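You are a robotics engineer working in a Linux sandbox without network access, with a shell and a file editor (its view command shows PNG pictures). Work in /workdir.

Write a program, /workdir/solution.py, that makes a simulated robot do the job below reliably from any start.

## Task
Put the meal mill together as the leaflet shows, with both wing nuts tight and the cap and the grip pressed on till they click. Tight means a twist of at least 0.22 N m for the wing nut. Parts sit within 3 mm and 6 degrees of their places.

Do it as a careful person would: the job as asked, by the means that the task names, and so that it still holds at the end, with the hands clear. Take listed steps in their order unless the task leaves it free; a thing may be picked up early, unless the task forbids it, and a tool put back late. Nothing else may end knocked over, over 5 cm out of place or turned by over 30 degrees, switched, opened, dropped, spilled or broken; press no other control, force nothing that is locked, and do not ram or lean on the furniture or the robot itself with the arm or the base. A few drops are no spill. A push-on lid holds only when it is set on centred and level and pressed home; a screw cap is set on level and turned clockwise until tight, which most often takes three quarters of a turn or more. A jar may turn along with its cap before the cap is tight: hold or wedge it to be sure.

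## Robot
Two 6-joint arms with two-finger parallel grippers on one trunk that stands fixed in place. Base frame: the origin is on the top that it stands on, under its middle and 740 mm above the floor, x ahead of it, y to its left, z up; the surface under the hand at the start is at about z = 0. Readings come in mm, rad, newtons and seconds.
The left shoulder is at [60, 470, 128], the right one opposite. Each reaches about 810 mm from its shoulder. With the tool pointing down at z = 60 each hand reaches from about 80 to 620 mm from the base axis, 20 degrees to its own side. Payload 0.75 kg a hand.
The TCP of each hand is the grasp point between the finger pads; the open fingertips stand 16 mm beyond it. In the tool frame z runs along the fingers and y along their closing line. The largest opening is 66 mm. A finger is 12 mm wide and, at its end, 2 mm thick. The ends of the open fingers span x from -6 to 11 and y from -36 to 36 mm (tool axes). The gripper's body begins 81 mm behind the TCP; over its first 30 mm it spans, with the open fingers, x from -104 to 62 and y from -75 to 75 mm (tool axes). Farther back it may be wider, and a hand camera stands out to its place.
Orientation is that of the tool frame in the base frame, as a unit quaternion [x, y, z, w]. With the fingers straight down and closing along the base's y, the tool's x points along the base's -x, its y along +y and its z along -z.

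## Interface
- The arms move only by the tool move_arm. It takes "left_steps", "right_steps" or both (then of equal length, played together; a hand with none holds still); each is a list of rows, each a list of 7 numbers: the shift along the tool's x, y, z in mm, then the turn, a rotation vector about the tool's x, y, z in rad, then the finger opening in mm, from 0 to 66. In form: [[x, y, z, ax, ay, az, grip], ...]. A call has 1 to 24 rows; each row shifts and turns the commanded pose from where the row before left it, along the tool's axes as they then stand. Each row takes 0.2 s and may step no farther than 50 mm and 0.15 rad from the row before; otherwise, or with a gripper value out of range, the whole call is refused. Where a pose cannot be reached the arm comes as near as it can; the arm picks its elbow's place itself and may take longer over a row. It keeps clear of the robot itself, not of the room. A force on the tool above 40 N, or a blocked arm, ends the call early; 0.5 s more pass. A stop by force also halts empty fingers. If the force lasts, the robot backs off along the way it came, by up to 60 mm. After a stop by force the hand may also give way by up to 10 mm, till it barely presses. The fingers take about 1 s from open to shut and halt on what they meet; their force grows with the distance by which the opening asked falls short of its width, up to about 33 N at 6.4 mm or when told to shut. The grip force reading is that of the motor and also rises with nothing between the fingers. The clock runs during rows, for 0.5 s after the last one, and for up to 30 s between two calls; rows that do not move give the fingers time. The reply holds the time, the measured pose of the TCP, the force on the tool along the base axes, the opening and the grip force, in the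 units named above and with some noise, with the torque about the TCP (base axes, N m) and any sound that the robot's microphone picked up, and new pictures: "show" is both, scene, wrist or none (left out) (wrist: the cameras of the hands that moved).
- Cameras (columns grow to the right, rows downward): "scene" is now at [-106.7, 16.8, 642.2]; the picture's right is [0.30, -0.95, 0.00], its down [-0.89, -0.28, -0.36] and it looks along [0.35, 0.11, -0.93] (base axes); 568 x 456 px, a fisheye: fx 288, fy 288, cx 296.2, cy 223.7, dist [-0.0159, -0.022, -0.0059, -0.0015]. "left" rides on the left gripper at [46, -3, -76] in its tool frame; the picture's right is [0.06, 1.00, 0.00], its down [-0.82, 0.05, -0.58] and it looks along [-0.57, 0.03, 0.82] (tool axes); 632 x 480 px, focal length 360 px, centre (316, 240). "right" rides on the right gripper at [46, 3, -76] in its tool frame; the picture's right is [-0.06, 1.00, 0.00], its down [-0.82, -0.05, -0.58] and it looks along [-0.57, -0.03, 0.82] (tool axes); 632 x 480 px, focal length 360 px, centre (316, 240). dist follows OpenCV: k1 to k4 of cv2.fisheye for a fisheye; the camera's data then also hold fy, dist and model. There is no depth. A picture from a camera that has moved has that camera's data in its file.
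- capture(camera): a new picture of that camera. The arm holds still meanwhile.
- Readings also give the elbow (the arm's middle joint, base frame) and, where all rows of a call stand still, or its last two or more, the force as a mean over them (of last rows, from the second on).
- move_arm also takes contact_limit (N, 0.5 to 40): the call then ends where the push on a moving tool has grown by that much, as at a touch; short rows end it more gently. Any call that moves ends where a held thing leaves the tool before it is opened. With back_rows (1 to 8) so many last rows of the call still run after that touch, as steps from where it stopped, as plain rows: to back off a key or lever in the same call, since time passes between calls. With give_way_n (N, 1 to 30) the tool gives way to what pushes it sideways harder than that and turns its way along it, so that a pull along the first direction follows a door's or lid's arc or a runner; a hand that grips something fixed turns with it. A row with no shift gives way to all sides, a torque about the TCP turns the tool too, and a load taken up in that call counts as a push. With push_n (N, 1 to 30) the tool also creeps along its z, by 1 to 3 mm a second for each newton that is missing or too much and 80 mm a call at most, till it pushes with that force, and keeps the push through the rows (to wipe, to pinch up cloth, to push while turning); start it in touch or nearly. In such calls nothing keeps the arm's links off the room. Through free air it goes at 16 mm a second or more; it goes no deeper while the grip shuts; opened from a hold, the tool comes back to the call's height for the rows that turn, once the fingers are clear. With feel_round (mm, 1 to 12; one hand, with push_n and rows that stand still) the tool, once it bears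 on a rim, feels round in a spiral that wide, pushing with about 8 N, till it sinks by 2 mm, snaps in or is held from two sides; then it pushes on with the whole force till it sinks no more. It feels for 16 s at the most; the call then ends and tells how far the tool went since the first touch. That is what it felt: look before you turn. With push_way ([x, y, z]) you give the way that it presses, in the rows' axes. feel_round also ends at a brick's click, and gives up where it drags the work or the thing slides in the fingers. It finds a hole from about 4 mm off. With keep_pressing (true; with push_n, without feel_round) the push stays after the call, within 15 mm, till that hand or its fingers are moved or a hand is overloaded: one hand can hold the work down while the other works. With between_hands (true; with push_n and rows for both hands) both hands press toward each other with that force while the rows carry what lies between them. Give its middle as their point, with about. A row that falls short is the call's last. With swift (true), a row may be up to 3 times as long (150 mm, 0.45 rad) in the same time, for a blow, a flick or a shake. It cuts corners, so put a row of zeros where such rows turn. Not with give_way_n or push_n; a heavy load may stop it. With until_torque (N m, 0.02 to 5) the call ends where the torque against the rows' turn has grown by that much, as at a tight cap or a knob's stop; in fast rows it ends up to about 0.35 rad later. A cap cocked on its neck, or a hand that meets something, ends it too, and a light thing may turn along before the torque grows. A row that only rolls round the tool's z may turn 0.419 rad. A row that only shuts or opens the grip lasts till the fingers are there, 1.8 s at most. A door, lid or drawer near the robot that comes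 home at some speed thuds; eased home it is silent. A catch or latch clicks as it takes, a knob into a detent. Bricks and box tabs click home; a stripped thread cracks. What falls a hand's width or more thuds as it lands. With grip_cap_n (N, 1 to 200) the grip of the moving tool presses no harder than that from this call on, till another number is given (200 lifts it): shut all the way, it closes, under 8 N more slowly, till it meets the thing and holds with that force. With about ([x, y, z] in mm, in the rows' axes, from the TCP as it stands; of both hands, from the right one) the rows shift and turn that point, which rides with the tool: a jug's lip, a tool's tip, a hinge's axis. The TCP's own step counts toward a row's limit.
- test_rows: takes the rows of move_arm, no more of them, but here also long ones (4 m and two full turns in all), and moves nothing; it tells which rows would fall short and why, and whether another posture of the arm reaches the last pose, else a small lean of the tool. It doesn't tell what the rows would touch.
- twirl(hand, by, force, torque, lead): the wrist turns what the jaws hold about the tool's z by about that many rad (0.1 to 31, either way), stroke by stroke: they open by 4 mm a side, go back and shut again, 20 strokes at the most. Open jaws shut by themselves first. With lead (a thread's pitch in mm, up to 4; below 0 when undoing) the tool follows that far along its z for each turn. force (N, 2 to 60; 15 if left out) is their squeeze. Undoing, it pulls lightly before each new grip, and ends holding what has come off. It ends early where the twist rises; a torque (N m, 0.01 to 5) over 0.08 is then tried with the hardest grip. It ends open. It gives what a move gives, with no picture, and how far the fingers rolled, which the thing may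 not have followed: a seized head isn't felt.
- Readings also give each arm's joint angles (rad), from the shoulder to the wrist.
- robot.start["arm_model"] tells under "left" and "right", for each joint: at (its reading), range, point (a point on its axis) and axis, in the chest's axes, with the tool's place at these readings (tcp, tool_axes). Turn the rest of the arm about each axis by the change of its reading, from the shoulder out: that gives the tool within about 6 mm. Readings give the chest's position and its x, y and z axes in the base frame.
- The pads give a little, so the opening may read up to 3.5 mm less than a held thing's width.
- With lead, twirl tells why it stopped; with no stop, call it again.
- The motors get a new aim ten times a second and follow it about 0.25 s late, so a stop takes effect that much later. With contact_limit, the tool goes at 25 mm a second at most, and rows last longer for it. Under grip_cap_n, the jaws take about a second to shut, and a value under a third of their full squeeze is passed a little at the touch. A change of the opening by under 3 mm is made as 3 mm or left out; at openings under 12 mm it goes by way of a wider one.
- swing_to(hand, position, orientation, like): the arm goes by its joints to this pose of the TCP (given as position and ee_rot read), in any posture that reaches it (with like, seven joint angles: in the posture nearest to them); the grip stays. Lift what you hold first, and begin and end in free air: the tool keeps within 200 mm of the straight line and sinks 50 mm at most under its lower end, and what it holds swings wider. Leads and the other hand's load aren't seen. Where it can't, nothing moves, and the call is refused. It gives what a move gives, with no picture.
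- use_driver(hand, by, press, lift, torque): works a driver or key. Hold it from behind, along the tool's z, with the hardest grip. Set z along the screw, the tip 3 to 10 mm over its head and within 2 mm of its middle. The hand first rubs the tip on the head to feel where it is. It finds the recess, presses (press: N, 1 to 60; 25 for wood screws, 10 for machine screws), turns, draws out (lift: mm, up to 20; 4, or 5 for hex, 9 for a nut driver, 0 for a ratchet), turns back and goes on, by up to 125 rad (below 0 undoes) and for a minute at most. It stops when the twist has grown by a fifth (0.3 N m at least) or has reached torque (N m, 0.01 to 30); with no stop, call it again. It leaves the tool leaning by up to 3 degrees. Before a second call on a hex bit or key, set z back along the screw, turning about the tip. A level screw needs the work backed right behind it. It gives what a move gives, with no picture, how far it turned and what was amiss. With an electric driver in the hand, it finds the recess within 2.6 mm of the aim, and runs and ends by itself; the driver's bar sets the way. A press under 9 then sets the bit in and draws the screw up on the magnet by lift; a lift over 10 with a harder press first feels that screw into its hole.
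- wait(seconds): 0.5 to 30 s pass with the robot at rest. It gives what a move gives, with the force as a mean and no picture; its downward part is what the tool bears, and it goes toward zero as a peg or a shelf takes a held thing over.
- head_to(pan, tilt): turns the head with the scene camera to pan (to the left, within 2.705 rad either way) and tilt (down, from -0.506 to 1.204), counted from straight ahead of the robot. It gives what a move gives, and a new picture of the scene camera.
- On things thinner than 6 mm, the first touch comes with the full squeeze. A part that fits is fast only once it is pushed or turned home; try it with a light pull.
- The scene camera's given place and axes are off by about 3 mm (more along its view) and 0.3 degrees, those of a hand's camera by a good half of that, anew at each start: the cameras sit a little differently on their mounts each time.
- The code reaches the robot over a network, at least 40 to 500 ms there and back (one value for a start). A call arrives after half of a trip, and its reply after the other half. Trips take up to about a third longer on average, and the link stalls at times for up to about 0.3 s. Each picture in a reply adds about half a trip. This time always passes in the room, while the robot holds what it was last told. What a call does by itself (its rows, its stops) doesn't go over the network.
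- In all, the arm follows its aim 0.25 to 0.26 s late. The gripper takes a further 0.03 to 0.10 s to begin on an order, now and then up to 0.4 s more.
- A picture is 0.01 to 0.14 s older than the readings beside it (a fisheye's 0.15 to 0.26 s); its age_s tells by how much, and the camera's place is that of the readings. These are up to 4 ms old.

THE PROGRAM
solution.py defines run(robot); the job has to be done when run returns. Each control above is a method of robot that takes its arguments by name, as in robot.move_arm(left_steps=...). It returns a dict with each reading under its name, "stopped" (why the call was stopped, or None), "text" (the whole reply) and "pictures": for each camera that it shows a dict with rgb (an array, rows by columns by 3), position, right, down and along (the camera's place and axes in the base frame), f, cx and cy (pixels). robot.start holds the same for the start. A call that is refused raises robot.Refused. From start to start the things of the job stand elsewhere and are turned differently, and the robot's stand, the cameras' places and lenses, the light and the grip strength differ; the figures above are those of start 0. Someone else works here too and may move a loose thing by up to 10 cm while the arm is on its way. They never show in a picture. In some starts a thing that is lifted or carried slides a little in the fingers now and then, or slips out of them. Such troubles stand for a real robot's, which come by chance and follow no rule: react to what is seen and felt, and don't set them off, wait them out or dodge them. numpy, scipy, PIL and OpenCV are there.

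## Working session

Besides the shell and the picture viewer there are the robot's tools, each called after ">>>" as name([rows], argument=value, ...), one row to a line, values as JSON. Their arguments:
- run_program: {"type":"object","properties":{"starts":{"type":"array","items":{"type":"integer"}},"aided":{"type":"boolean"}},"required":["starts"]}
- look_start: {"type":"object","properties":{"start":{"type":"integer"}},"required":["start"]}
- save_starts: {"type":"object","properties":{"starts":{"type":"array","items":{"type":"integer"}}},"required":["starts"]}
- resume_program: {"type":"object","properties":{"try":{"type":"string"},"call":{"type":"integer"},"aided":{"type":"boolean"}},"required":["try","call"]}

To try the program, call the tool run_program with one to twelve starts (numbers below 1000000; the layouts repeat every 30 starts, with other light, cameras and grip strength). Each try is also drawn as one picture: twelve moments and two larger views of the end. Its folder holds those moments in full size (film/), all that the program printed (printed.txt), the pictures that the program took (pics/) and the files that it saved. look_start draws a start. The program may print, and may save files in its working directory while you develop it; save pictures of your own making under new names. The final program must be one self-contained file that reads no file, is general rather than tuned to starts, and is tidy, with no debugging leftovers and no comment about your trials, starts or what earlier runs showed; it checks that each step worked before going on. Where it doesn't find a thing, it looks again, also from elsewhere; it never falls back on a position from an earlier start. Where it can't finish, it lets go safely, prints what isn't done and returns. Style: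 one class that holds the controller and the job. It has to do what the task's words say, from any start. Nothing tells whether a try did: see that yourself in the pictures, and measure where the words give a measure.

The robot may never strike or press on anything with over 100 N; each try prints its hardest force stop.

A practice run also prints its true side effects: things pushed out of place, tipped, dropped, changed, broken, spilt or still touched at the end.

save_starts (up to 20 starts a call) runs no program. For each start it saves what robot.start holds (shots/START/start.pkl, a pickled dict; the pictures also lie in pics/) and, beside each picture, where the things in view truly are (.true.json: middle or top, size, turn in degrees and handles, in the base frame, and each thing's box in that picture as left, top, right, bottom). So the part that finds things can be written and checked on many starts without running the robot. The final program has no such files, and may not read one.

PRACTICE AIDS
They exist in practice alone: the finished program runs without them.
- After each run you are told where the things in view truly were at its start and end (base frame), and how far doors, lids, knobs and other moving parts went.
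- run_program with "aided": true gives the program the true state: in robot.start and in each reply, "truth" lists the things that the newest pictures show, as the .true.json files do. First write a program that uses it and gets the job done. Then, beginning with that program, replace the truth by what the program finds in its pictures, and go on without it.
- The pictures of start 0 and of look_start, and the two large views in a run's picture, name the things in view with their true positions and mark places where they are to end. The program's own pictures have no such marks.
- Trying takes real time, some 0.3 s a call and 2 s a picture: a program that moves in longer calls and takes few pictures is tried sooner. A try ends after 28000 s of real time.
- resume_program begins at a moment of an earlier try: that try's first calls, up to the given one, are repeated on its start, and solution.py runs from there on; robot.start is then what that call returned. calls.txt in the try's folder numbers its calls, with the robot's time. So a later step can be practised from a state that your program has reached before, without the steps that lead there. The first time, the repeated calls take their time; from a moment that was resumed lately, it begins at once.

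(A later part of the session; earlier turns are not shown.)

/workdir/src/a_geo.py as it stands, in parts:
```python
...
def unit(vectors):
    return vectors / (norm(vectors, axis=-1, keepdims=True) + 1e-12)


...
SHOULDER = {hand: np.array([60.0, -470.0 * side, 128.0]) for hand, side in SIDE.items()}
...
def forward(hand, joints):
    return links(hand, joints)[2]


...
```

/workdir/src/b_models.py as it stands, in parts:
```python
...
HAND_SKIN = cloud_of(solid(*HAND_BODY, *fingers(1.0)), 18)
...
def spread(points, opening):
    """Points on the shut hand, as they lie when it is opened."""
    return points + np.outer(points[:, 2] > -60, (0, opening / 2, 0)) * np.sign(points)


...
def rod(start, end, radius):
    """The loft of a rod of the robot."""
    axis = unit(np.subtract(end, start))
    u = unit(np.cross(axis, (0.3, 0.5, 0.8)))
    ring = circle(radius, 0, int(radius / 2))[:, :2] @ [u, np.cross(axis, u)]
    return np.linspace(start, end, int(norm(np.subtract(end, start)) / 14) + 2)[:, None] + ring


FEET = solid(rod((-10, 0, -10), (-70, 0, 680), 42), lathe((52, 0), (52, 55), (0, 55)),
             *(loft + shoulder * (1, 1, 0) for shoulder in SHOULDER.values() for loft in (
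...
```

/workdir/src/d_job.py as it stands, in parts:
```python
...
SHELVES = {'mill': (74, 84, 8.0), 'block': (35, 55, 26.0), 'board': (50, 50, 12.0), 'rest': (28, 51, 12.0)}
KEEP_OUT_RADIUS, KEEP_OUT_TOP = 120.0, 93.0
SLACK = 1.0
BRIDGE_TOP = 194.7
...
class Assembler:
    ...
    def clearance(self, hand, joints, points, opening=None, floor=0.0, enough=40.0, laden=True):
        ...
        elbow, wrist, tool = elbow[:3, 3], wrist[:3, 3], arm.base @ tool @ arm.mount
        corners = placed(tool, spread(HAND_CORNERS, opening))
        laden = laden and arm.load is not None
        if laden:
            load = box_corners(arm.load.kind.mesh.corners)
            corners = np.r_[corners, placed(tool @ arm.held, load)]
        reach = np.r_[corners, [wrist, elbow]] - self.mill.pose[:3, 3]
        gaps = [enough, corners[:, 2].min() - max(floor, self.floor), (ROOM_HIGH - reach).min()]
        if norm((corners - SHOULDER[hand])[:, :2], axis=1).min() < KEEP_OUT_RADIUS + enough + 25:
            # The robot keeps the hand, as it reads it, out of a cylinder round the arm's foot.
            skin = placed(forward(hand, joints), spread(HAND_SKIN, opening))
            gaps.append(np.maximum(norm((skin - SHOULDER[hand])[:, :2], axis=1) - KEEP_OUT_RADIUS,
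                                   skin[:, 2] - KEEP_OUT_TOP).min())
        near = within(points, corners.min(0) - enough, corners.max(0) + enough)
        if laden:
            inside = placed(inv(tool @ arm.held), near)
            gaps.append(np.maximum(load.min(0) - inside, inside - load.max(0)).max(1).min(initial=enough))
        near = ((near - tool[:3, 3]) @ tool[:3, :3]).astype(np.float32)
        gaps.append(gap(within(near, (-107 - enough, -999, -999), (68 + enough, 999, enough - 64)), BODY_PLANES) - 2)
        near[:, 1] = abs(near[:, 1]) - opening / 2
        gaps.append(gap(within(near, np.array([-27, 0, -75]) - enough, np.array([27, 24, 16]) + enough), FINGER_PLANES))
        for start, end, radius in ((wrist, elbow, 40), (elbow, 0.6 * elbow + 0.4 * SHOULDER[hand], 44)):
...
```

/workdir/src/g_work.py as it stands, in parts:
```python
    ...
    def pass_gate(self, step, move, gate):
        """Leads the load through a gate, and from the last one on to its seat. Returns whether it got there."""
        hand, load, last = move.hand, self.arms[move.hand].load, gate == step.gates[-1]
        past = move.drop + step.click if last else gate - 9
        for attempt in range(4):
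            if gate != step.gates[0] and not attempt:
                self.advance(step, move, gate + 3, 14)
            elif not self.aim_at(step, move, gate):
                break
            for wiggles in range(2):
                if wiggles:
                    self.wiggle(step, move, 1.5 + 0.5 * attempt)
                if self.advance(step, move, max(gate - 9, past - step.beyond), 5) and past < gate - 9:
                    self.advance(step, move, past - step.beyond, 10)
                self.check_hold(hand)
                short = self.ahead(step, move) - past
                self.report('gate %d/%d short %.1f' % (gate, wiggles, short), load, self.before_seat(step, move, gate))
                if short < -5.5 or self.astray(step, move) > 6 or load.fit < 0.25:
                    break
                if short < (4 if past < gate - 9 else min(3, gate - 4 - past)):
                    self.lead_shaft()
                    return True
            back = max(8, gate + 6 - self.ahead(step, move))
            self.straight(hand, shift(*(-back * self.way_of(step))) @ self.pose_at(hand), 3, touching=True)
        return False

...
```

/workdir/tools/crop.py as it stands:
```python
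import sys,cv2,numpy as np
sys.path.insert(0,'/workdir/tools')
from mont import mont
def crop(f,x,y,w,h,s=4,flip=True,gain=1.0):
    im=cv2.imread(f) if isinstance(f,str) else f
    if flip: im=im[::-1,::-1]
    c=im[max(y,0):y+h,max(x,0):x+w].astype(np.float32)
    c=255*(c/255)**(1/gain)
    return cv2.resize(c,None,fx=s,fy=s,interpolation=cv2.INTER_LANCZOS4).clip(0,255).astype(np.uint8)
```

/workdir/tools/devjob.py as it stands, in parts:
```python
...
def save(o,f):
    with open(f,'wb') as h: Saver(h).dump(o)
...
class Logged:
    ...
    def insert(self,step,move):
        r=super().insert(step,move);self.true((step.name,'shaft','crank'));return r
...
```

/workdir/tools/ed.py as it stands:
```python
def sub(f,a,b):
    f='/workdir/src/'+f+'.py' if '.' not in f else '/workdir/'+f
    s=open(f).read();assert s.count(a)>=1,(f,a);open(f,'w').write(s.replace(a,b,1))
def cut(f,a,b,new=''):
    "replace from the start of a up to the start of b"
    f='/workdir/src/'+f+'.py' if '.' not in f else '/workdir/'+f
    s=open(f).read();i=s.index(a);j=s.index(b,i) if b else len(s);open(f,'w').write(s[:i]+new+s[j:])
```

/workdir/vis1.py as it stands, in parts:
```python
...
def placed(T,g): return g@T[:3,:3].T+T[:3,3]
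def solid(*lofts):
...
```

```bash
cd /workdir; python - <<'E'
import sys
sys.path.insert(0,'/workdir/tools')
from ed import *
sub('d_job','KEEP_OUT_RADIUS, KEEP_OUT_TOP = 120.0, 93.0\n','KEEP_OUT_RADIUS, KEEP_OUT_TOP, KEEP_OFF_POLE = 120.0, 93.0, 56.0\n')
sub('d_job','''        if norm((corners - SHOULDER[hand])[:, :2], axis=1).min() < KEEP_OUT_RADIUS + enough + 25:
            # The robot keeps the hand, as it reads it, out of a cylinder round the arm's foot.
            skin = placed(forward(hand, joints), spread(HAND_SKIN, opening))
            gaps.append(np.maximum(norm((skin - SHOULDER[hand])[:, :2], axis=1) - KEEP_OUT_RADIUS,
                                   skin[:, 2] - KEEP_OUT_TOP).min())
''','''        # The robot keeps the hand, as it reads it, out of a cylinder round the arm's foot and off the head's pole.
        if norm((corners - SHOULDER[hand])[:, :2], axis=1).min() < KEEP_OUT_RADIUS + enough + 25:
            skin = placed(forward(hand, joints), spread(HAND_SKIN, opening))
            gaps.append(np.maximum(norm((skin - SHOULDER[hand])[:, :2], axis=1) - KEEP_OUT_RADIUS,
                                   skin[:, 2] - KEEP_OUT_TOP).min())
        if from_pole(corners) < KEEP_OFF_POLE + enough + 50:
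            gaps.append(from_pole(placed(forward(hand, joints), HAND_SKIN[HAND_SKIN[:, 2] < -60])) - KEEP_OFF_POLE)
''')
sub('b_models','''FEET = solid(rod((-10, 0, -10), (-70, 0, 680), 42), lathe''','''def from_pole(points):
    """The least distance of some points from the axis of the pole that bears the head."""
    return norm(np.cross(points - POLE[0], unit(POLE[1] - POLE[0])), axis=1).min()


POLE = np.array([(-10.0, 0, -10), (-70, 0, 680)])
FEET = solid(rod(*POLE, 42), lathe''')
sub('g_work','''                if short < (4 if past < gate - 9 else min(3, gate - 4 - past)):
''','''                if short < (4 if past < gate - 9 else min(3, gate - 4 - past)) or last and short + past < step.drop:
''')
E
sed -n 62,76p src/b_models.py; python tools/build.py | grep -v lathe; cd tools; time python trunk_test.py "[('cone burr',1,64),('spacer',1,60),('bush',1,62)]"
```

```text
def from_pole(points):
    """The least distance of some points from the axis of the pole that bears the head."""
    return norm(np.cross(points - POLE[0], unit(POLE[1] - POLE[0])), axis=1).min()


POLE = np.array([(-10.0, 0, -10), (-70, 0, 680)])
FEET = solid(rod(*POLE, 42), lathe((52, 0), (52, 55), (0, 55)),
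             *(loft + shoulder * (1, 1, 0) for shoulder in SHOULDER.values() for loft in (
                 lathe((112, 0), (112, 14), (72, 16), (72, 85), (60, 90), (60, 165), (0, 165)),
                 box(-190, -70, -50, 50, 0, 70))))
FEET_CLOUD = cloud_of(FEET, 10)
unused globals ['run']
no such attribute set() never used {'__init__', 'run'}
lines 2626 long []
cone burr 1 64 ['011112', '010110', '010110'] 16s
spacer 1 60 ['011111', '010310', '010110'] 14s
bush 1 62 ['001111', '010110', '000110'] 12s
real	0m43.650s
user	0m43.408s
sys	0m0.064s
```

```bash
cd /workdir; python tools/build.py | grep -v lathe; cp build/solution.py solution.py; cp build/solution.py build/solution_053.py; cp -r src build/src_053; python -c "import solution"; grep -n "report\|peek\|open(\|pickle\|truth" solution.py | head; head -30 solution.py
```

```text
unused globals ['run']
no such attribute set() never used {'run', '__init__'}
lines 2626 long []
"""Puts the meal mill together with two arms, by sight and by touch.

Lengths are in mm and angles in rad. A pose is a 4x4 frame in the robot's base frame.
The parts are known as meshes, which are fitted to the edges in the pictures. The arms
are calibrated on the mill's body, so all planning is done in true poses.
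"""
from collections import Counter
from contextlib import suppress
from itertools import islice, product
from types import SimpleNamespace as Record

import cv2
import numpy as np
from numpy import pi, radians
from numpy.linalg import inv, norm
from scipy.ndimage import percentile_filter
from scipy.optimize import least_squares
from scipy.sparse.csgraph import dijkstra
from scipy.spatial import ConvexHull, cKDTree
from scipy.spatial.transform import Rotation

# ---------------------------------------------------------------------------- frames


def spin(axis, angle):
    """The frame, or stack of frames, turned about axis 0, 1 or 2."""
    angle = np.asarray(angle, float)
    out = np.tile(np.eye(4), angle.shape + (1, 1))
    a, b = (axis + 1) % 3, (axis + 2) % 3
    out[..., a, a] = out[..., b, b] = np.cos(angle)
```

>>> run_program(starts=[214,215,216,217,218,219,220,221,222,223], aided=false)

```text
start 214: the program ran to its end; ended at 2857 s after 1296 calls; force stops 0; side effects: none; picture: runs/053_start214/film.png
truly, at the start (base frame, mm): meal pan middle [478.0, -108.0, 17.0], turned -116.0 degrees; mill shaft middle [267.0, 189.0, 104.0], turned -90.0 degrees; cone burr middle [122.0, -75.0, 17.0], turned -115.0 degrees; ring burr middle [225.0, -378.0, 14.0], turned -57.0 degrees; feed worm middle [225.0, -6.0, 16.0], turned -83.0 degrees; hopper middle [401.0, 211.0, 33.0], turned -84.0 degrees; spacer middle [186.0, 219.0, 10.0], turned -103.0 degrees; spacer middle [280.0, 232.0, 8.0], turned -173.0 degrees; bridge middle [369.0, -258.0, 17.0], turned -128.0 degrees; bush middle [541.0, -22.0, 11.0], turned 10.0 degrees; setting ring middle [163.0, -191.0, 7.0], turned 84.0 degrees; crank middle [206.0, -282.0, 23.0],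 turned -172.0 degrees; wing nut middle [180.0, 151.0, 8.0], turned -99.0 degrees; wing nut middle [192.0, 378.0, 8.0], turned 23.0 degrees; crank grip middle [418.0, 379.0, 15.0], turned -28.0 degrees; shaft cap middle [465.0, -334.0, 10.0], turned 113.0 degrees
truly, at the end (base frame, mm): meal pan middle [321.0, -29.0, 25.0], turned -90.0 degrees; mill shaft middle [340.0, -31.0, 150.0], turned 180.0 degrees; ring burr middle [341.0, -30.0, 94.0], turned -92.0 degrees; feed worm middle [340.0, -31.0, 130.0], turned -90.0 degrees; hopper middle [340.0, -30.0, 132.0], turned -90.0 degrees; spacer middle [340.0, 44.0, 175.0], turned 109.0 degrees; spacer middle [341.0, -104.0, 175.0], turned -24.0 degrees; bridge middle [340.0, -30.0, 190.0], turned 89.0 degrees; bush middle [340.0, -31.0, 196.0], turned 20.0 degrees; setting ring middle [340.0, -31.0, 214.0], turned -125.0 degrees; crank middle [340.0, -87.0, 238.0], turned -90.0 degrees; wing nut middle [340.0, -104.0, 205.0], turned -5.0 degrees; wing nut middle [340.0, 44.0, 205.0], turned -62.0 degrees; crank grip middle [340.0, -145.0, 254.0], turned 113.0 degrees; shaft cap middle [340.0, -31.0, 247.0], turned -112.0 degrees; peg board middle [239.0, 299.0, 10.0], turned -89.0 degrees
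The meal mill is put together.

start 215: the program ran to its end; ended at 1065 s after 464 calls; force stops 0; side effects: none; picture: runs/053_start215/film.png
truly, at the start (base frame, mm): meal pan middle [377.0, -481.0, 17.0], turned -36.0 degrees; mill shaft middle [153.0, 145.0, 104.0], turned -91.0 degrees; cone burr middle [130.0, -198.0, 17.0], turned -18.0 degrees; ring burr middle [218.0, -415.0, 14.0], turned 64.0 degrees; feed worm middle [532.0, -208.0, 16.0], turned 155.0 degrees; hopper middle [396.0, 183.0, 33.0], turned -90.0 degrees; spacer middle [279.0, 413.0, 10.0], turned -15.0 degrees; spacer middle [184.0, 259.0, 10.0], turned 150.0 degrees; bridge middle [451.0, -249.0, 17.0], turned -101.0 degrees; bush middle [463.0, -107.0, 11.0], turned 133.0 degrees; setting ring middle [302.0, -245.0, 7.0], turned 63.0 degrees; crank middle [607.0, -118.0, 23.0], turned -120.0 degrees; wing nut middle [300.0, 369.0, 8.0], turned 5.0 degrees; wing nut middle [231.0, 31.0, 8.0], turned -139.0 degrees; crank grip middle [373.0, 383.0, 15.0], turned -156.0 degrees; shaft cap middle [150.0, -66.0, 10.0], turned 115.0 degrees
truly, at the end (base frame, mm): meal pan middle [320.0, -31.0, 25.0], turned -88.0 degrees; mill shaft middle [340.0, -30.0, 150.0], turned -1.0 degrees; cone burr middle [340.0, -30.0, 97.0], turned 0.0 degrees; ring burr middle [341.0, -29.0, 98.0], turned -89.0 degrees; feed worm middle [340.0, -30.0, 130.0], turned 92.0 degrees; hopper middle [396.0, 183.0, 33.0], turned -90.0 degrees; spacer middle [279.0, 413.0, 10.0], turned -15.0 degrees; spacer middle [184.0, 259.0, 10.0], turned 150.0 degrees; bridge middle [451.0, -249.0, 17.0], turned -101.0 degrees; bush middle [463.0, -107.0, 11.0], turned 133.0 degrees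; setting ring middle [302.0, -245.0, 7.0], turned 63.0 degrees; crank middle [607.0, -118.0, 23.0], turned -120.0 degrees; wing nut middle [300.0, 369.0, 8.0], turned 5.0 degrees; wing nut middle [231.0, 31.0, 8.0], turned -139.0 degrees; crank grip middle [373.0, 383.0, 15.0], turned -156.0 degrees; shaft cap middle [260.0, 149.0, 10.0], turned -83.0 degrees
the cone burr has slipped out of the right hand
Stopped: the ring burr is lost. Not done: ring burr, hopper, spacer, spacer, bridge, bush, wing nut, wing nut, setting ring, crank, grip, cap.

start 216: the program ran to its end; ended at 2845 s after 1323 calls; force stops 0; side effects: none; picture: runs/053_start216/film.png
truly, at the start (base frame, mm): meal pan middle [485.0, 2.0, 17.0], turned 89.0 degrees; mill shaft middle [165.0, 141.0, 104.0], turned -100.0 degrees; cone burr middle [147.0, -264.0, 17.0], turned 27.0 degrees; ring burr middle [223.0, -451.0, 14.0], turned -164.0 degrees; feed worm middle [155.0, -96.0, 16.0], turned 154.0 degrees; hopper middle [343.0, 144.0, 33.0], turned 98.0 degrees; spacer middle [362.0, 12.0, 10.0], turned 158.0 degrees; spacer middle [86.0, 39.0, 10.0], turned 99.0 degrees; bridge middle [278.0, -278.0, 17.0], turned -128.0 degrees; bush middle [247.0, 373.0, 11.0], turned -97.0 degrees; setting ring middle [375.0, -536.0, 7.0], turned 102.0 degrees; crank middle [561.0, -246.0, 23.0], turned -31.0 degrees; wing nut middle [136.0, 338.0, 8.0], turned -68.0 degrees; wing nut middle [296.0, 337.0, 8.0], turned -74.0 degrees; crank grip middle [365.0, 298.0, 15.0], turned 41.0 degrees; shaft cap middle [539.0, -173.0, 10.0], turned 71.0 degrees
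truly, at the end (base frame, mm): meal pan middle [272.0, -78.0, 25.0], turned -90.0 degrees; mill shaft middle [291.0, -80.0, 150.0], turned -91.0 degrees; cone burr middle [291.0, -79.0, 97.0], turned 89.0 degrees; ring burr middle [290.0, -80.0, 94.0], turned 92.0 degrees; feed worm middle [291.0, -80.0, 130.0], turned -1.0 degrees; hopper middle [289.0, -81.0, 132.0], turned 90.0 degrees; spacer middle [291.0, -154.0, 175.0], turned -159.0 degrees; spacer middle [291.0, -6.0, 175.0], turned -23.0 degrees; bridge middle [291.0, -79.0, 190.0], turned 90.0 degrees; bush middle [291.0, -80.0, 196.0], turned -10.0 degrees; setting ring middle [291.0, -80.0, 214.0], turned -141.0 degrees; crank middle [290.0, -136.0, 239.0], turned -91.0 degrees; wing nut middle [290.0, -154.0, 205.0], turned 70.0 degrees; wing nut middle [290.0, -6.0, 205.0], turned 46.0 degrees; crank grip middle [290.0, -193.0, 255.0], turned 120.0 degrees; shaft cap middle [292.0, -80.0, 247.0], turned -33.0 degrees
The meal mill is put together.

start 217: the program ran to its end; ended at 3096 s after 1402 calls; force stops 0; side effects: none; picture: runs/053_start217/film.png
truly, at the start (base frame, mm): meal pan middle [351.0, -448.0, 17.0], turned 119.0 degrees; mill shaft middle [247.0, 181.0, 104.0], turned -85.0 degrees; cone burr middle [572.0, -131.0, 17.0], turned -121.0 degrees; ring burr middle [44.0, -226.0, 14.0], turned 92.0 degrees; feed worm middle [322.0, -223.0, 16.0], turned 33.0 degrees; hopper middle [394.0, 208.0, 33.0], turned -87.0 degrees; spacer middle [215.0, 14.0, 10.0], turned 123.0 degrees; spacer middle [228.0, -26.0, 10.0], turned -47.0 degrees; bridge middle [448.0, -247.0, 17.0], turned -72.0 degrees; bush middle [454.0, -86.0, 11.0], turned 7.0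 degrees; setting ring middle [158.0, -224.0, 7.0], turned 70.0 degrees; crank middle [485.0, 3.0, 23.0], turned 90.0 degrees; wing nut middle [236.0, 400.0, 8.0], turned 12.0 degrees; wing nut middle [177.0, 59.0, 8.0], turned -88.0 degrees; crank grip middle [96.0, 168.0, 15.0], turned 36.0 degrees; shaft cap middle [283.0, -169.0, 10.0], turned -99.0 degrees
truly, at the end (base frame, mm): meal pan middle [321.0, -28.0, 25.0], turned -90.0 degrees; mill shaft middle [340.0, -31.0, 150.0], turned -180.0 degrees; ring burr middle [339.0, -30.0, 94.0], turned 90.0 degrees; feed worm middle [341.0, -30.0, 130.0], turned 88.0 degrees; hopper middle [339.0, -31.0, 132.0], turned -90.0 degrees; spacer middle [339.0, 44.0, 175.0], turned 109.0 degrees; spacer middle [340.0, -104.0, 175.0], turned -113.0 degrees; bridge middle [341.0, -30.0, 190.0], turned -90.0 degrees; bush middle [340.0, -31.0, 196.0], turned 112.0 degrees; setting ring middle [341.0, -31.0, 214.0], turned -169.0 degrees; crank middle [341.0, -87.0, 238.0], turned -90.0 degrees; wing nut middle [340.0, 44.0, 205.0], turned -26.0 degrees; wing nut middle [340.0, -104.0, 205.0], turned 8.0 degrees; crank grip middle [341.0, -145.0, 254.0], turned 109.0 degrees; shaft cap middle [341.0, -32.0, 247.0], turned -84.0 degrees; peg board middle [255.0, 300.0, 10.0], turned -90.0 degrees
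the cone burr has slipped out of the right hand
the cone burr has slipped out of the right hand
The meal mill is put together.

start 218: the program ran to its end; ended at 2724 s after 1246 calls; force stops 0; side effects: none; picture: runs/053_start218/film.png
truly, at the start (base frame, mm): meal pan middle [183.0, -186.0, 17.0], turned 170.0 degrees; mill shaft middle [117.0, -1.0, 104.0], turned -100.0 degrees; cone burr middle [253.0, -457.0, 17.0], turned 110.0 degrees; ring burr middle [392.0, -542.0, 14.0], turned -140.0 degrees; feed worm middle [228.0, -290.0, 16.0], turned -133.0 degrees; hopper middle [421.0, 54.0, 33.0], turned 91.0 degrees; spacer middle [166.0, 297.0, 10.0], turned 34.0 degrees; spacer middle [457.0, 260.0, 10.0], turned -16.0 degrees; bridge middle [346.0, -347.0, 17.0], turned -115.0 degrees; bush middle [228.0, 301.0, 11.0], turned 75.0 degrees; setting ring middle [70.0, -265.0, 7.0], turned 120.0 degrees; crank middle [529.0, -280.0, 23.0], turned -103.0 degrees; wing nut middle [452.0, 182.0, 8.0], turned 10.0 degrees; wing nut middle [162.0, 71.0, 10.0], turned -140.0 degrees; crank grip middle [337.0, 216.0, 15.0], turned -54.0 degrees; shaft cap middle [239.0, -393.0, 10.0], turned 81.0 degrees
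truly, at the end (base frame, mm): meal pan middle [321.0, -128.0, 25.0], turned -90.0 degrees; mill shaft middle [341.0, -130.0, 150.0], turned 180.0 degrees; ring burr middle [340.0, -130.0, 94.0], turned -89.0 degrees; feed worm middle [340.0, -130.0, 130.0], turned 88.0 degrees; hopper middle [340.0, -131.0, 132.0], turned 90.0 degrees; spacer middle [340.0, -204.0, 175.0], turned 120.0 degrees; spacer middle [341.0, -56.0, 175.0], turned 173.0 degrees; bridge middle [340.0, -129.0, 190.0], turned 89.0 degrees; bush middle [341.0, -130.0, 196.0], turned -33.0 degrees; setting ring middle [341.0, -130.0, 214.0], turned -168.0 degrees; crank middle [341.0, -186.0, 239.0], turned -90.0 degrees; wing nut middle [340.0, -56.0, 205.0], turned -60.0 degrees; wing nut middle [340.0, -204.0, 205.0], turned 163.0 degrees; crank grip middle [341.0, -244.0, 255.0], turned -123.0 degrees; shaft cap middle [341.0, -130.0, 247.0], turned 136.0 degrees; bridge rest middle [346.0, -347.0, 6.0], turned -115.0 degrees
The meal mill is put together.

start 219: the program ran to its end; ended at 3724 s after 1745 calls; force stops 0; side effects: none; picture: runs/053_start219/film.png
truly, at the start (base frame, mm): meal pan middle [191.0, -247.0, 17.0], turned 26.0 degrees; mill shaft middle [274.0, 200.0, 104.0], turned -98.0 degrees; cone burr middle [224.0, -57.0, 17.0], turned -111.0 degrees; ring burr middle [240.0, -399.0, 14.0], turned 76.0 degrees; feed worm middle [117.0, -113.0, 16.0], turned 163.0 degrees; hopper middle [416.0, 195.0, 33.0], turned -90.0 degrees; spacer middle [295.0, 418.0, 10.0], turned -156.0 degrees; spacer middle [184.0, 391.0, 10.0], turned -148.0 degrees; bridge middle [517.0, -223.0, 17.0], turned -128.0 degrees; bush middle [291.0, 75.0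, 11.0], turned 127.0 degrees; setting ring middle [463.0, -346.0, 7.0], turned -45.0 degrees; crank middle [327.0, -197.0, 23.0], turned -143.0 degrees; wing nut middle [133.0, 251.0, 20.0], turned -48.0 degrees; wing nut middle [178.0, 46.0, 8.0], turned 165.0 degrees; crank grip middle [378.0, 351.0, 15.0], turned 68.0 degrees; shaft cap middle [365.0, -310.0, 10.0], turned -138.0 degrees
truly, at the end (base frame, mm): meal pan middle [322.0, -28.0, 25.0], turned -90.0 degrees; mill shaft middle [341.0, -31.0, 150.0], turned 180.0 degrees; ring burr middle [341.0, -30.0, 94.0], turned -88.0 degrees; feed worm middle [341.0, -31.0, 130.0], turned 3.0 degrees; hopper middle [341.0, -30.0, 132.0], turned -90.0 degrees; spacer middle [341.0, 44.0, 175.0], turned 11.0 degrees; spacer middle [341.0, -104.0, 175.0], turned -32.0 degrees; bridge middle [341.0, -30.0, 190.0], turned -90.0 degrees; bush middle [342.0, -31.0, 196.0], turned 22.0 degrees; setting ring middle [342.0, -32.0, 214.0], turned -17.0 degrees; crank middle [342.0, -88.0, 238.0], turned -90.0 degrees; wing nut middle [340.0, 44.0, 205.0], turned -17.0 degrees; wing nut middle [340.0, -104.0, 205.0], turned 4.0 degrees; crank grip middle [342.0, -146.0, 254.0], turned 105.0 degrees; shaft cap middle [342.0, -32.0, 247.0], turned 43.0 degrees; peg board middle [132.0, 262.0, 10.0], turned -59.0 degrees
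The meal mill is put together.

start 220: the program ran to its end; ended at 3459 s after 1385 calls; force stops 2, the hardest at 48 N; side effects: none; picture: runs/053_start220/film.png
truly, at the start (base frame, mm): meal pan middle [169.0, 67.0, 17.0], turned 2.0 degrees; mill shaft middle [291.0, 261.0, 104.0], turned -98.0 degrees; cone burr middle [307.0, -179.0, 17.0], turned 49.0 degrees; ring burr middle [406.0, -309.0, 14.0], turned 30.0 degrees; feed worm middle [172.0, -305.0, 16.0], turned -73.0 degrees; hopper middle [550.0, 90.0, 33.0], turned 111.0 degrees; spacer middle [209.0, 509.0, 10.0], turned 61.0 degrees; spacer middle [413.0, 412.0, 10.0], turned 72.0 degrees; bridge middle [481.0, -127.0, 17.0], turned -92.0 degrees; bush middle [162.0, 259.0, 11.0], turned 19.0 degrees; setting ring middle [173.0, -113.0, 7.0], turned 41.0 degrees; crank middle [395.0, -173.0, 23.0], turned 66.0 degrees; wing nut middle [452.0, 305.0, 8.0], turned -153.0 degrees; wing nut middle [247.0, 107.0, 8.0], turned -82.0 degrees; crank grip middle [432.0, 494.0, 15.0], turned 115.0 degrees; shaft cap middle [290.0, -291.0, 10.0], turned 70.0 degrees
truly, at the end (base frame, mm): meal pan middle [321.0, 68.0, 25.0], turned -90.0 degrees; mill shaft middle [340.0, 70.0, 150.0], turned 1.0 degrees; ring burr middle [340.0, 70.0, 94.0], turned 89.0 degrees; feed worm middle [340.0, 70.0, 130.0], turned 3.0 degrees; hopper middle [340.0, 70.0, 132.0], turned 90.0 degrees; spacer middle [340.0, -4.0, 175.0], turned -162.0 degrees; bridge middle [340.0, 70.0, 190.0], turned -90.0 degrees; bush middle [341.0, 70.0, 196.0], turned -137.0 degrees; setting ring middle [341.0, 70.0, 214.0], turned -134.0 degrees; crank middle [342.0, 14.0, 239.0], turned -89.0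 degrees; wing nut middle [340.0, 144.0, 206.0], turned 152.0 degrees; wing nut middle [340.0, -4.0, 205.0], turned 149.0 degrees; crank grip middle [343.0, -44.0, 255.0], turned 90.0 degrees; shaft cap middle [341.0, 69.0, 247.0], turned 85.0 degrees; peg board middle [255.0, 400.0, 10.0], turned -90.0 degrees; shaft block middle [286.0, 232.0, 13.0], turned -97.0 degrees
The meal mill is put together.

start 221: the program ran to its end; ended at 3211 s after 1346 calls; force stops 0; side effects: none; picture: runs/053_start221/film.png
truly, at the start (base frame, mm): meal pan middle [195.0, -156.0, 17.0], turned 5.0 degrees; mill shaft middle [254.0, 182.0, 104.0], turned -99.0 degrees; cone burr middle [77.0, -217.0, 17.0], turned -111.0 degrees; ring burr middle [277.0, -428.0, 14.0], turned 165.0 degrees; feed worm middle [196.0, -23.0, 16.0], turned -75.0 degrees; hopper middle [577.0, -52.0, 33.0], turned 10.0 degrees; spacer middle [132.0, 204.0, 10.0], turned 3.0 degrees; spacer middle [241.0, 31.0, 10.0], turned 49.0 degrees; bridge middle [393.0, -228.0, 17.0], turned -103.0 degrees; bush middle [168.0, 325.0, 11.0], turned 91.0 degrees; setting ring middle [242.0, -257.0, 7.0], turned 2.0 degrees; crank middle [540.0, -241.0, 23.0], turned -124.0 degrees; wing nut middle [194.0, 415.0, 8.0], turned 137.0 degrees; wing nut middle [453.0, 376.0, 8.0], turned 109.0 degrees; crank grip middle [375.0, 273.0, 15.0], turned 132.0 degrees; shaft cap middle [325.0, -360.0, 10.0], turned -4.0 degrees
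truly, at the end (base frame, mm): meal pan middle [321.0, -29.0, 25.0], turned -90.0 degrees; mill shaft middle [339.0, -30.0, 150.0], turned 178.0 degrees; ring burr middle [340.0, -30.0, 94.0], turned 90.0 degrees; feed worm middle [339.0, -30.0, 130.0], turned 180.0 degrees; hopper middle [339.0, -30.0, 132.0], turned 90.0 degrees; spacer middle [341.0, 44.0, 175.0], turned -151.0 degrees; spacer middle [341.0, -104.0, 175.0], turned 27.0 degrees; bridge middle [340.0, -29.0, 190.0], turned -90.0 degrees; bush middle [339.0, -30.0, 196.0], turned -112.0 degrees; setting ring middle [339.0, -30.0, 214.0], turned 83.0 degrees; crank middle [338.0, -87.0, 238.0], turned -92.0 degrees; wing nut middle [340.0, -104.0, 205.0], turned 20.0 degrees; wing nut middle [340.0, 44.0, 205.0], turned -11.0 degrees; crank grip middle [337.0, -144.0, 254.0], turned 127.0 degrees; shaft cap middle [339.0, -31.0, 247.0], turned -46.0 degrees; peg board middle [255.0, 300.0, 10.0], turned -90.0 degrees
The meal mill is put together.

start 222: the program ran to its end; ended at 3731 s after 1552 calls; force stops 0; side effects: none; picture: runs/053_start222/film.png
truly, at the start (base frame, mm): meal pan middle [175.0, -96.0, 17.0], turned 80.0 degrees; mill shaft middle [277.0, 181.0, 104.0], turned -96.0 degrees; cone burr middle [444.0, -122.0, 17.0], turned -51.0 degrees; ring burr middle [155.0, -259.0, 14.0], turned -102.0 degrees; feed worm middle [318.0, -177.0, 16.0], turned 25.0 degrees; hopper middle [406.0, 211.0, 33.0], turned -77.0 degrees; spacer middle [155.0, 165.0, 10.0], turned -100.0 degrees; spacer middle [424.0, 14.0, 10.0], turned 25.0 degrees; bridge middle [427.0, -287.0, 17.0], turned -78.0 degrees; bush middle [172.0, 272.0, 23.0], turned -57.0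 degrees; setting ring middle [31.0, -306.0, 7.0], turned 93.0 degrees; crank middle [298.0, -265.0, 23.0], turned 148.0 degrees; wing nut middle [245.0, 371.0, 8.0], turned 14.0 degrees; wing nut middle [183.0, -6.0, 8.0], turned -108.0 degrees; crank grip middle [340.0, 369.0, 15.0], turned -101.0 degrees; shaft cap middle [527.0, -231.0, 10.0], turned 95.0 degrees
truly, at the end (base frame, mm): meal pan middle [322.0, -28.0, 25.0], turned -90.0 degrees; mill shaft middle [341.0, -31.0, 150.0], turned 180.0 degrees; ring burr middle [340.0, -29.0, 94.0], turned -91.0 degrees; feed worm middle [341.0, -31.0, 130.0], turned -90.0 degrees; hopper middle [340.0, -30.0, 132.0], turned -90.0 degrees; spacer middle [341.0, -104.0, 175.0], turned -83.0 degrees; bridge middle [341.0, -30.0, 190.0], turned -90.0 degrees; bush middle [341.0, -31.0, 196.0], turned -23.0 degrees; setting ring middle [341.0, -31.0, 214.0], turned -26.0 degrees; crank middle [341.0, -88.0, 238.0], turned -90.0 degrees; wing nut middle [340.0, 44.0, 205.0], turned 60.0 degrees; wing nut middle [340.0, -104.0, 205.0], turned 9.0 degrees; crank grip middle [341.0, -145.0, 254.0], turned 119.0 degrees; shaft cap middle [342.0, -32.0, 247.0], turned 107.0 degrees; peg board middle [133.0, 292.0, 10.0], turned -110.0 degrees; bridge rest middle [427.0, -287.0, 6.0], turned -78.0 degrees
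the cone burr has slipped out of the right hand
the cone burr has slipped out of the right hand
the cone burr has slipped out of the right hand
the bush has slipped out of the left hand
The meal mill is put together.

start 223: the program ran to its end; ended at 3111 s after 1369 calls; force stops 0; side effects: none; picture: runs/053_start223/film.png
truly, at the start (base frame, mm): meal pan middle [221.0, -137.0, 17.0], turned 151.0 degrees; mill shaft middle [255.0, 280.0, 104.0], turned -68.0 degrees; cone burr middle [444.0, 59.0, 17.0], turned 110.0 degrees; ring burr middle [89.0, -261.0, 14.0], turned -173.0 degrees; feed worm middle [187.0, -368.0, 16.0], turned -160.0 degrees; hopper middle [419.0, 265.0, 33.0], turned -100.0 degrees; spacer middle [162.0, 387.0, 10.0], turned 41.0 degrees; spacer middle [166.0, 255.0, 10.0], turned 75.0 degrees; bridge middle [522.0, -163.0, 17.0], turned -53.0 degrees; bush middle [532.0, 52.0, 11.0], turned -67.0 degrees; setting ring middle [450.0, -321.0, 7.0], turned 50.0 degrees; crank middle [329.0, -138.0, 23.0], turned -88.0 degrees; wing nut middle [455.0, 488.0, 8.0], turned 13.0 degrees; wing nut middle [273.0, 83.0, 16.0], turned -63.0 degrees; crank grip middle [386.0, 480.0, 15.0], turned -90.0 degrees; shaft cap middle [303.0, -290.0, 10.0], turned 49.0 degrees
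truly, at the end (base frame, mm): meal pan middle [322.0, 72.0, 25.0], turned -90.0 degrees; mill shaft middle [340.0, 70.0, 150.0], turned 89.0 degrees; ring burr middle [340.0, 70.0, 94.0], turned -90.0 degrees; feed worm middle [340.0, 70.0, 130.0], turned 88.0 degrees; hopper middle [341.0, 69.0, 132.0], turned -90.0 degrees; spacer middle [340.0, -4.0, 175.0], turned -121.0 degrees; bridge middle [341.0, 71.0, 190.0], turned 90.0 degrees; bush middle [340.0, 70.0, 196.0], turned -68.0 degrees; setting ring middle [340.0, 70.0, 214.0], turned 67.0 degrees; crank middle [339.0, 14.0, 238.0], turned -91.0 degrees; wing nut middle [340.0, 144.0, 205.0], turned 42.0 degrees; wing nut middle [340.0, -4.0, 205.0], turned -15.0 degrees; crank grip middle [338.0, -44.0, 254.0], turned 94.0 degrees; shaft cap middle [340.0, 69.0, 247.0], turned 134.0 degrees; peg board middle [255.0, 400.0, 10.0], turned -90.0 degrees; shaft block middle [266.0, 253.0, 13.0], turned -68.0 degrees
The meal mill is put together.
```

```bash
cd /workdir; cmp solution.py build/solution_053.py && echo same; ls runs | tail -12; ls runs/053_start215 runs/053_start215/film; ls runs/053_start215/pics | wc -l; for s in 214 215 216 217 218 219 220 221 222 223; do echo == $s; cat runs/053_start$s/printed.txt; done; tail -40 runs/053_start215/calls.txt | cut -c1-200
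```

```text
same
051_start209
052_start204
053_start214
053_start215
053_start216
053_start217
053_start218
053_start219
053_start220
053_start221
053_start222
053_start223
runs/053_start215:
calls.txt
film
film.png
pics
printed.txt
solution.py

runs/053_start215/film:
00_0s.png
01_27s.png
02_57s.png
03_104s.png
04_162s.png
05_261s.png
06_327s.png
07_460s.png
08_636s.png
09_831s.png
10_927s.png
11_1065s.png
270
== 214
The meal mill is put together.
== 215
the cone burr has slipped out of the right hand
Stopped: the ring burr is lost. Not done: ring burr, hopper, spacer, spacer, bridge, bush, wing nut, wing nut, setting ring, crank, grip, cap.
== 216
The meal mill is put together.
== 217
the cone burr has slipped out of the right hand
the cone burr has slipped out of the right hand
The meal mill is put together.
== 218
The meal mill is put together.
== 219
The meal mill is put together.
== 220
The meal mill is put together.
== 221
The meal mill is put together.
== 222
the cone burr has slipped out of the right hand
the cone burr has slipped out of the right hand
the cone burr has slipped out of the right hand
the bush has slipped out of the left hand
The meal mill is put together.
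== 223
The meal mill is put together.
425 951.1 s move_arm
426 951.2 s capture
427 952.1 s swing_to
428 954.5 s move_arm
429 954.6 s capture
430 958.9 s move_arm
431 958.9 s capture
432 963.3 s move_arm
433 963.4 s capture
434 968.9 s move_arm
435 972.1 s move_arm
436 972.1 s capture
437 975.6 s move_arm
438 975.7 s capture
439 977.6 s move_arm
440 977.7 s capture
441 983.3 s move_arm
442 984.8 s move_arm
443 989.4 s move_arm
444 989.5 s capture
445 995.1 s move_arm
446 1000.0 s move_arm
447 1000.1 s capture
448 1003.6 s move_arm
449 1003.7 s capture
450 1007.8 s move_arm
451 1007.9 s capture
452 1012.0 s move_arm
453 1012.1 s capture
454 1017.7 s move_arm
455 1022.9 s move_arm
456 1022.9 s capture
457 1028.5 s move_arm
458 1029.2 s move_arm
459 1036.8 s move_arm
460 1036.9 s capture
461 1040.8 s move_arm
462 1040.9 s capture
463 1064.0 s move_arm
464 1065.0 s move_arm
```

View /workdir/runs/053_start215/film.png

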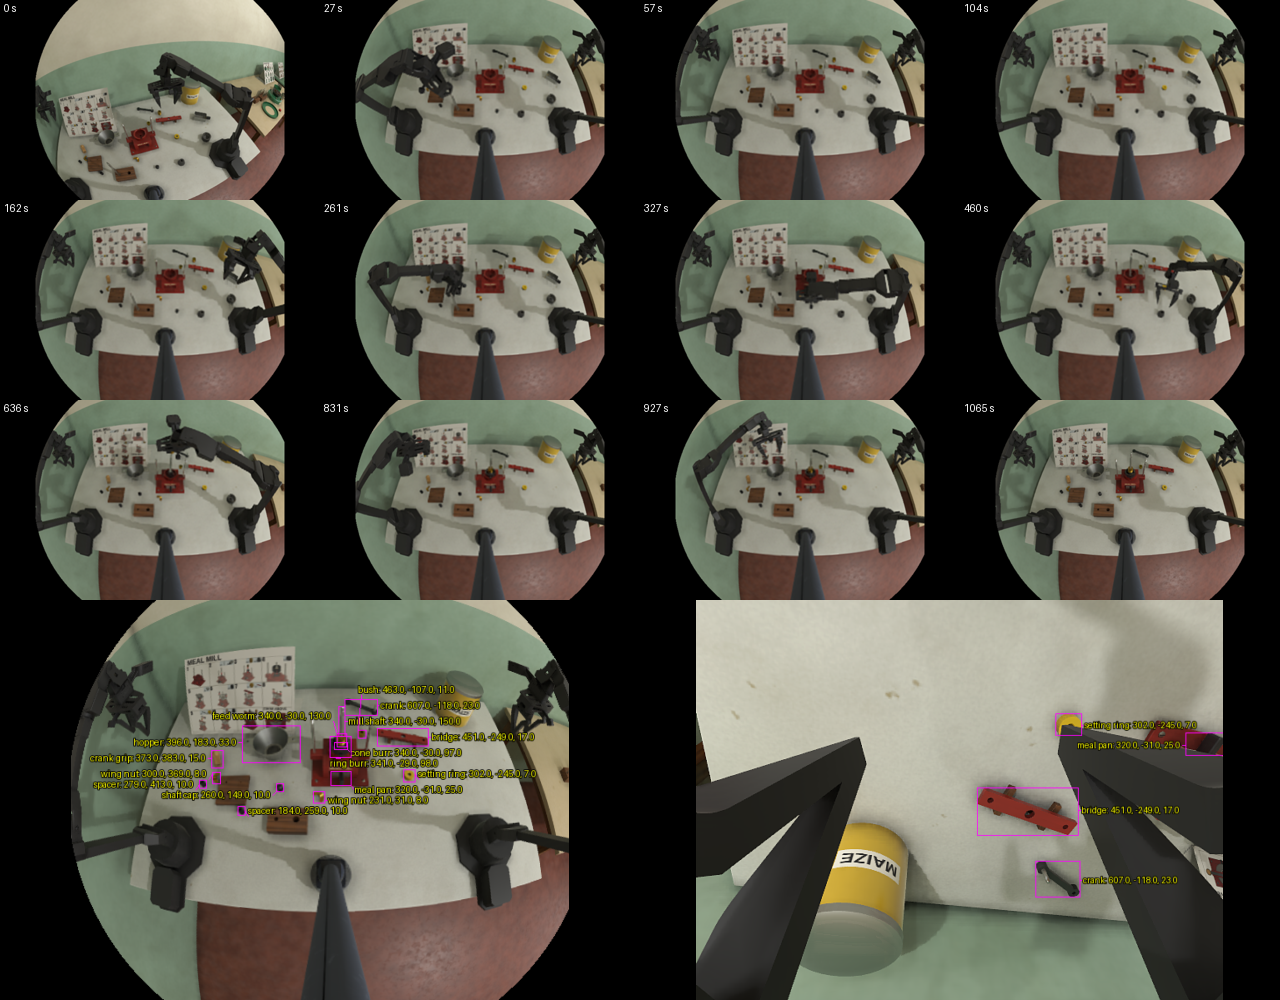

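```bash
cd /workdir; cat tools/pics.py; cat /tmp/capt.py; python - <<'E'
from PIL import Image, ImageDraw
import glob
S=[214,216,217,218,219,220,221,222,223]
out=Image.new('RGB',(3*520,3*420))
for i,s in enumerate(S):
    f=sorted(glob.glob(f'runs/053_start{s}/film/*.png'))[-1]
    im=Image.open(f).convert('RGB');w,h=im.size
    im=im.crop((int(w*.16),int(h*.08),int(w*.88),int(h*.80))).resize((520,420),Image.LANCZOS)
    ImageDraw.Draw(im).text((4,4),str(s),fill='yellow')
    out.paste(im,(i%3*520,i//3*420))
out.save('view/ends053.png')
E
sed -n 325,412p runs/053_start215/calls.txt | cut -c1-160
```

```text
"pics.py RUN n n ... : montage of a run's own pictures -> view/a.png"
import cv2,glob,numpy as np,sys
ims=[]
for n in sys.argv[2:]:
    f=glob.glob('/workdir/runs/%s/pics/%03d_*.png'%(sys.argv[1],int(n)))[0]
    im=cv2.resize(cv2.imread(f),(632,480));cv2.putText(im,f.split('/')[-1],(5,20),0,0.6,(0,255,255),2);ims.append(im)
w=min(3,len(ims))
while len(ims)%w: ims.append(ims[0]*0)
o=np.vstack([np.hstack(ims[i:i+w]) for i in range(0,len(ims),w)])
cv2.imwrite('/workdir/view/a.png',cv2.resize(o,None,fx=0.75,fy=0.75,interpolation=cv2.INTER_AREA))
import glob,os,sys,json
run=sys.argv[1];a,b=float(sys.argv[2]),float(sys.argv[3])
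calls=[l.split() for l in open(f'/workdir/runs/{run}/calls.txt')]
caps=[c for c in calls if c[3] in('capture','head_to')]
fs=sorted([os.path.basename(f)[:-4] for f in glob.glob(f'/workdir/runs/{run}/pics/*.png')],key=lambda f:int(f.split('_')[0]))[3:]
last=0
for c,f in zip(caps,fs):
    if a<float(c[1])<b: 
        j=json.load(open(f'/workdir/runs/{run}/pics/{f}.json'));print(c[0],'(+%d)'%(int(c[0])-last),c[1],f,[round(x) for x in j['position']],end=' | ')
    last=int(c[0])
325 687.9 s move_arm
326 688.0 s capture
327 696.7 s move_arm
328 697.5 s swing_to
329 703.0 s move_arm
330 706.2 s move_arm
331 706.2 s capture
332 711.9 s move_arm
333 716.3 s move_arm
334 716.4 s capture
335 719.6 s move_arm
336 725.0 s move_arm
337 730.6 s move_arm
338 731.8 s move_arm
339 733.0 s move_arm
340 733.0 s capture
341 734.6 s move_arm
342 735.7 s move_arm
343 737.4 s move_arm
344 739.2 s move_arm
345 739.3 s capture
346 745.2 s move_arm
347 750.6 s move_arm
348 753.0 s move_arm
349 753.7 s move_arm
350 753.8 s capture
351 762.1 s move_arm
352 764.7 s move_arm
353 764.8 s capture
354 769.9 s move_arm
355 771.9 s move_arm
356 773.9 s move_arm
357 774.9 s move_arm
358 775.9 s move_arm
359 776.8 s move_arm
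360 776.9 s capture
361 779.4 s move_arm
362 781.0 s move_arm
363 781.1 s capture
364 783.4 s capture
365 788.9 s move_arm
366 789.0 s capture
367 794.7 s move_arm
368 797.8 s move_arm
369 797.9 s capture
370 803.5 s move_arm
371 803.5 s capture
372 804.9 s move_arm
373 810.1 s move_arm
374 811.1 s move_arm
375 816.4 s move_arm
376 816.4 s capture
377 819.0 s move_arm
378 819.2 s capture
379 821.9 s move_arm
380 822.0 s capture
381 827.5 s move_arm
382 831.3 s move_arm
383 831.4 s capture
384 834.9 s move_arm
385 835.0 s capture
386 840.5 s move_arm
387 846.0 s move_arm
388 847.4 s move_arm
389 847.4 s capture
390 853.0 s move_arm
391 855.0 s move_arm
392 859.7 s move_arm
393 859.8 s capture
394 863.0 s move_arm
395 863.1 s capture
396 866.2 s move_arm
397 866.3 s capture
398 870.6 s move_arm
399 870.7 s capture
400 876.2 s move_arm
401 877.8 s move_arm
402 877.8 s capture
403 881.1 s move_arm
404 881.5 s capture
405 887.0 s move_arm
406 889.2 s move_arm
407 889.3 s capture
408 890.2 s swing_to
409 895.6 s move_arm
410 896.4 s move_arm
411 903.5 s move_arm
412 903.6 s capture
```

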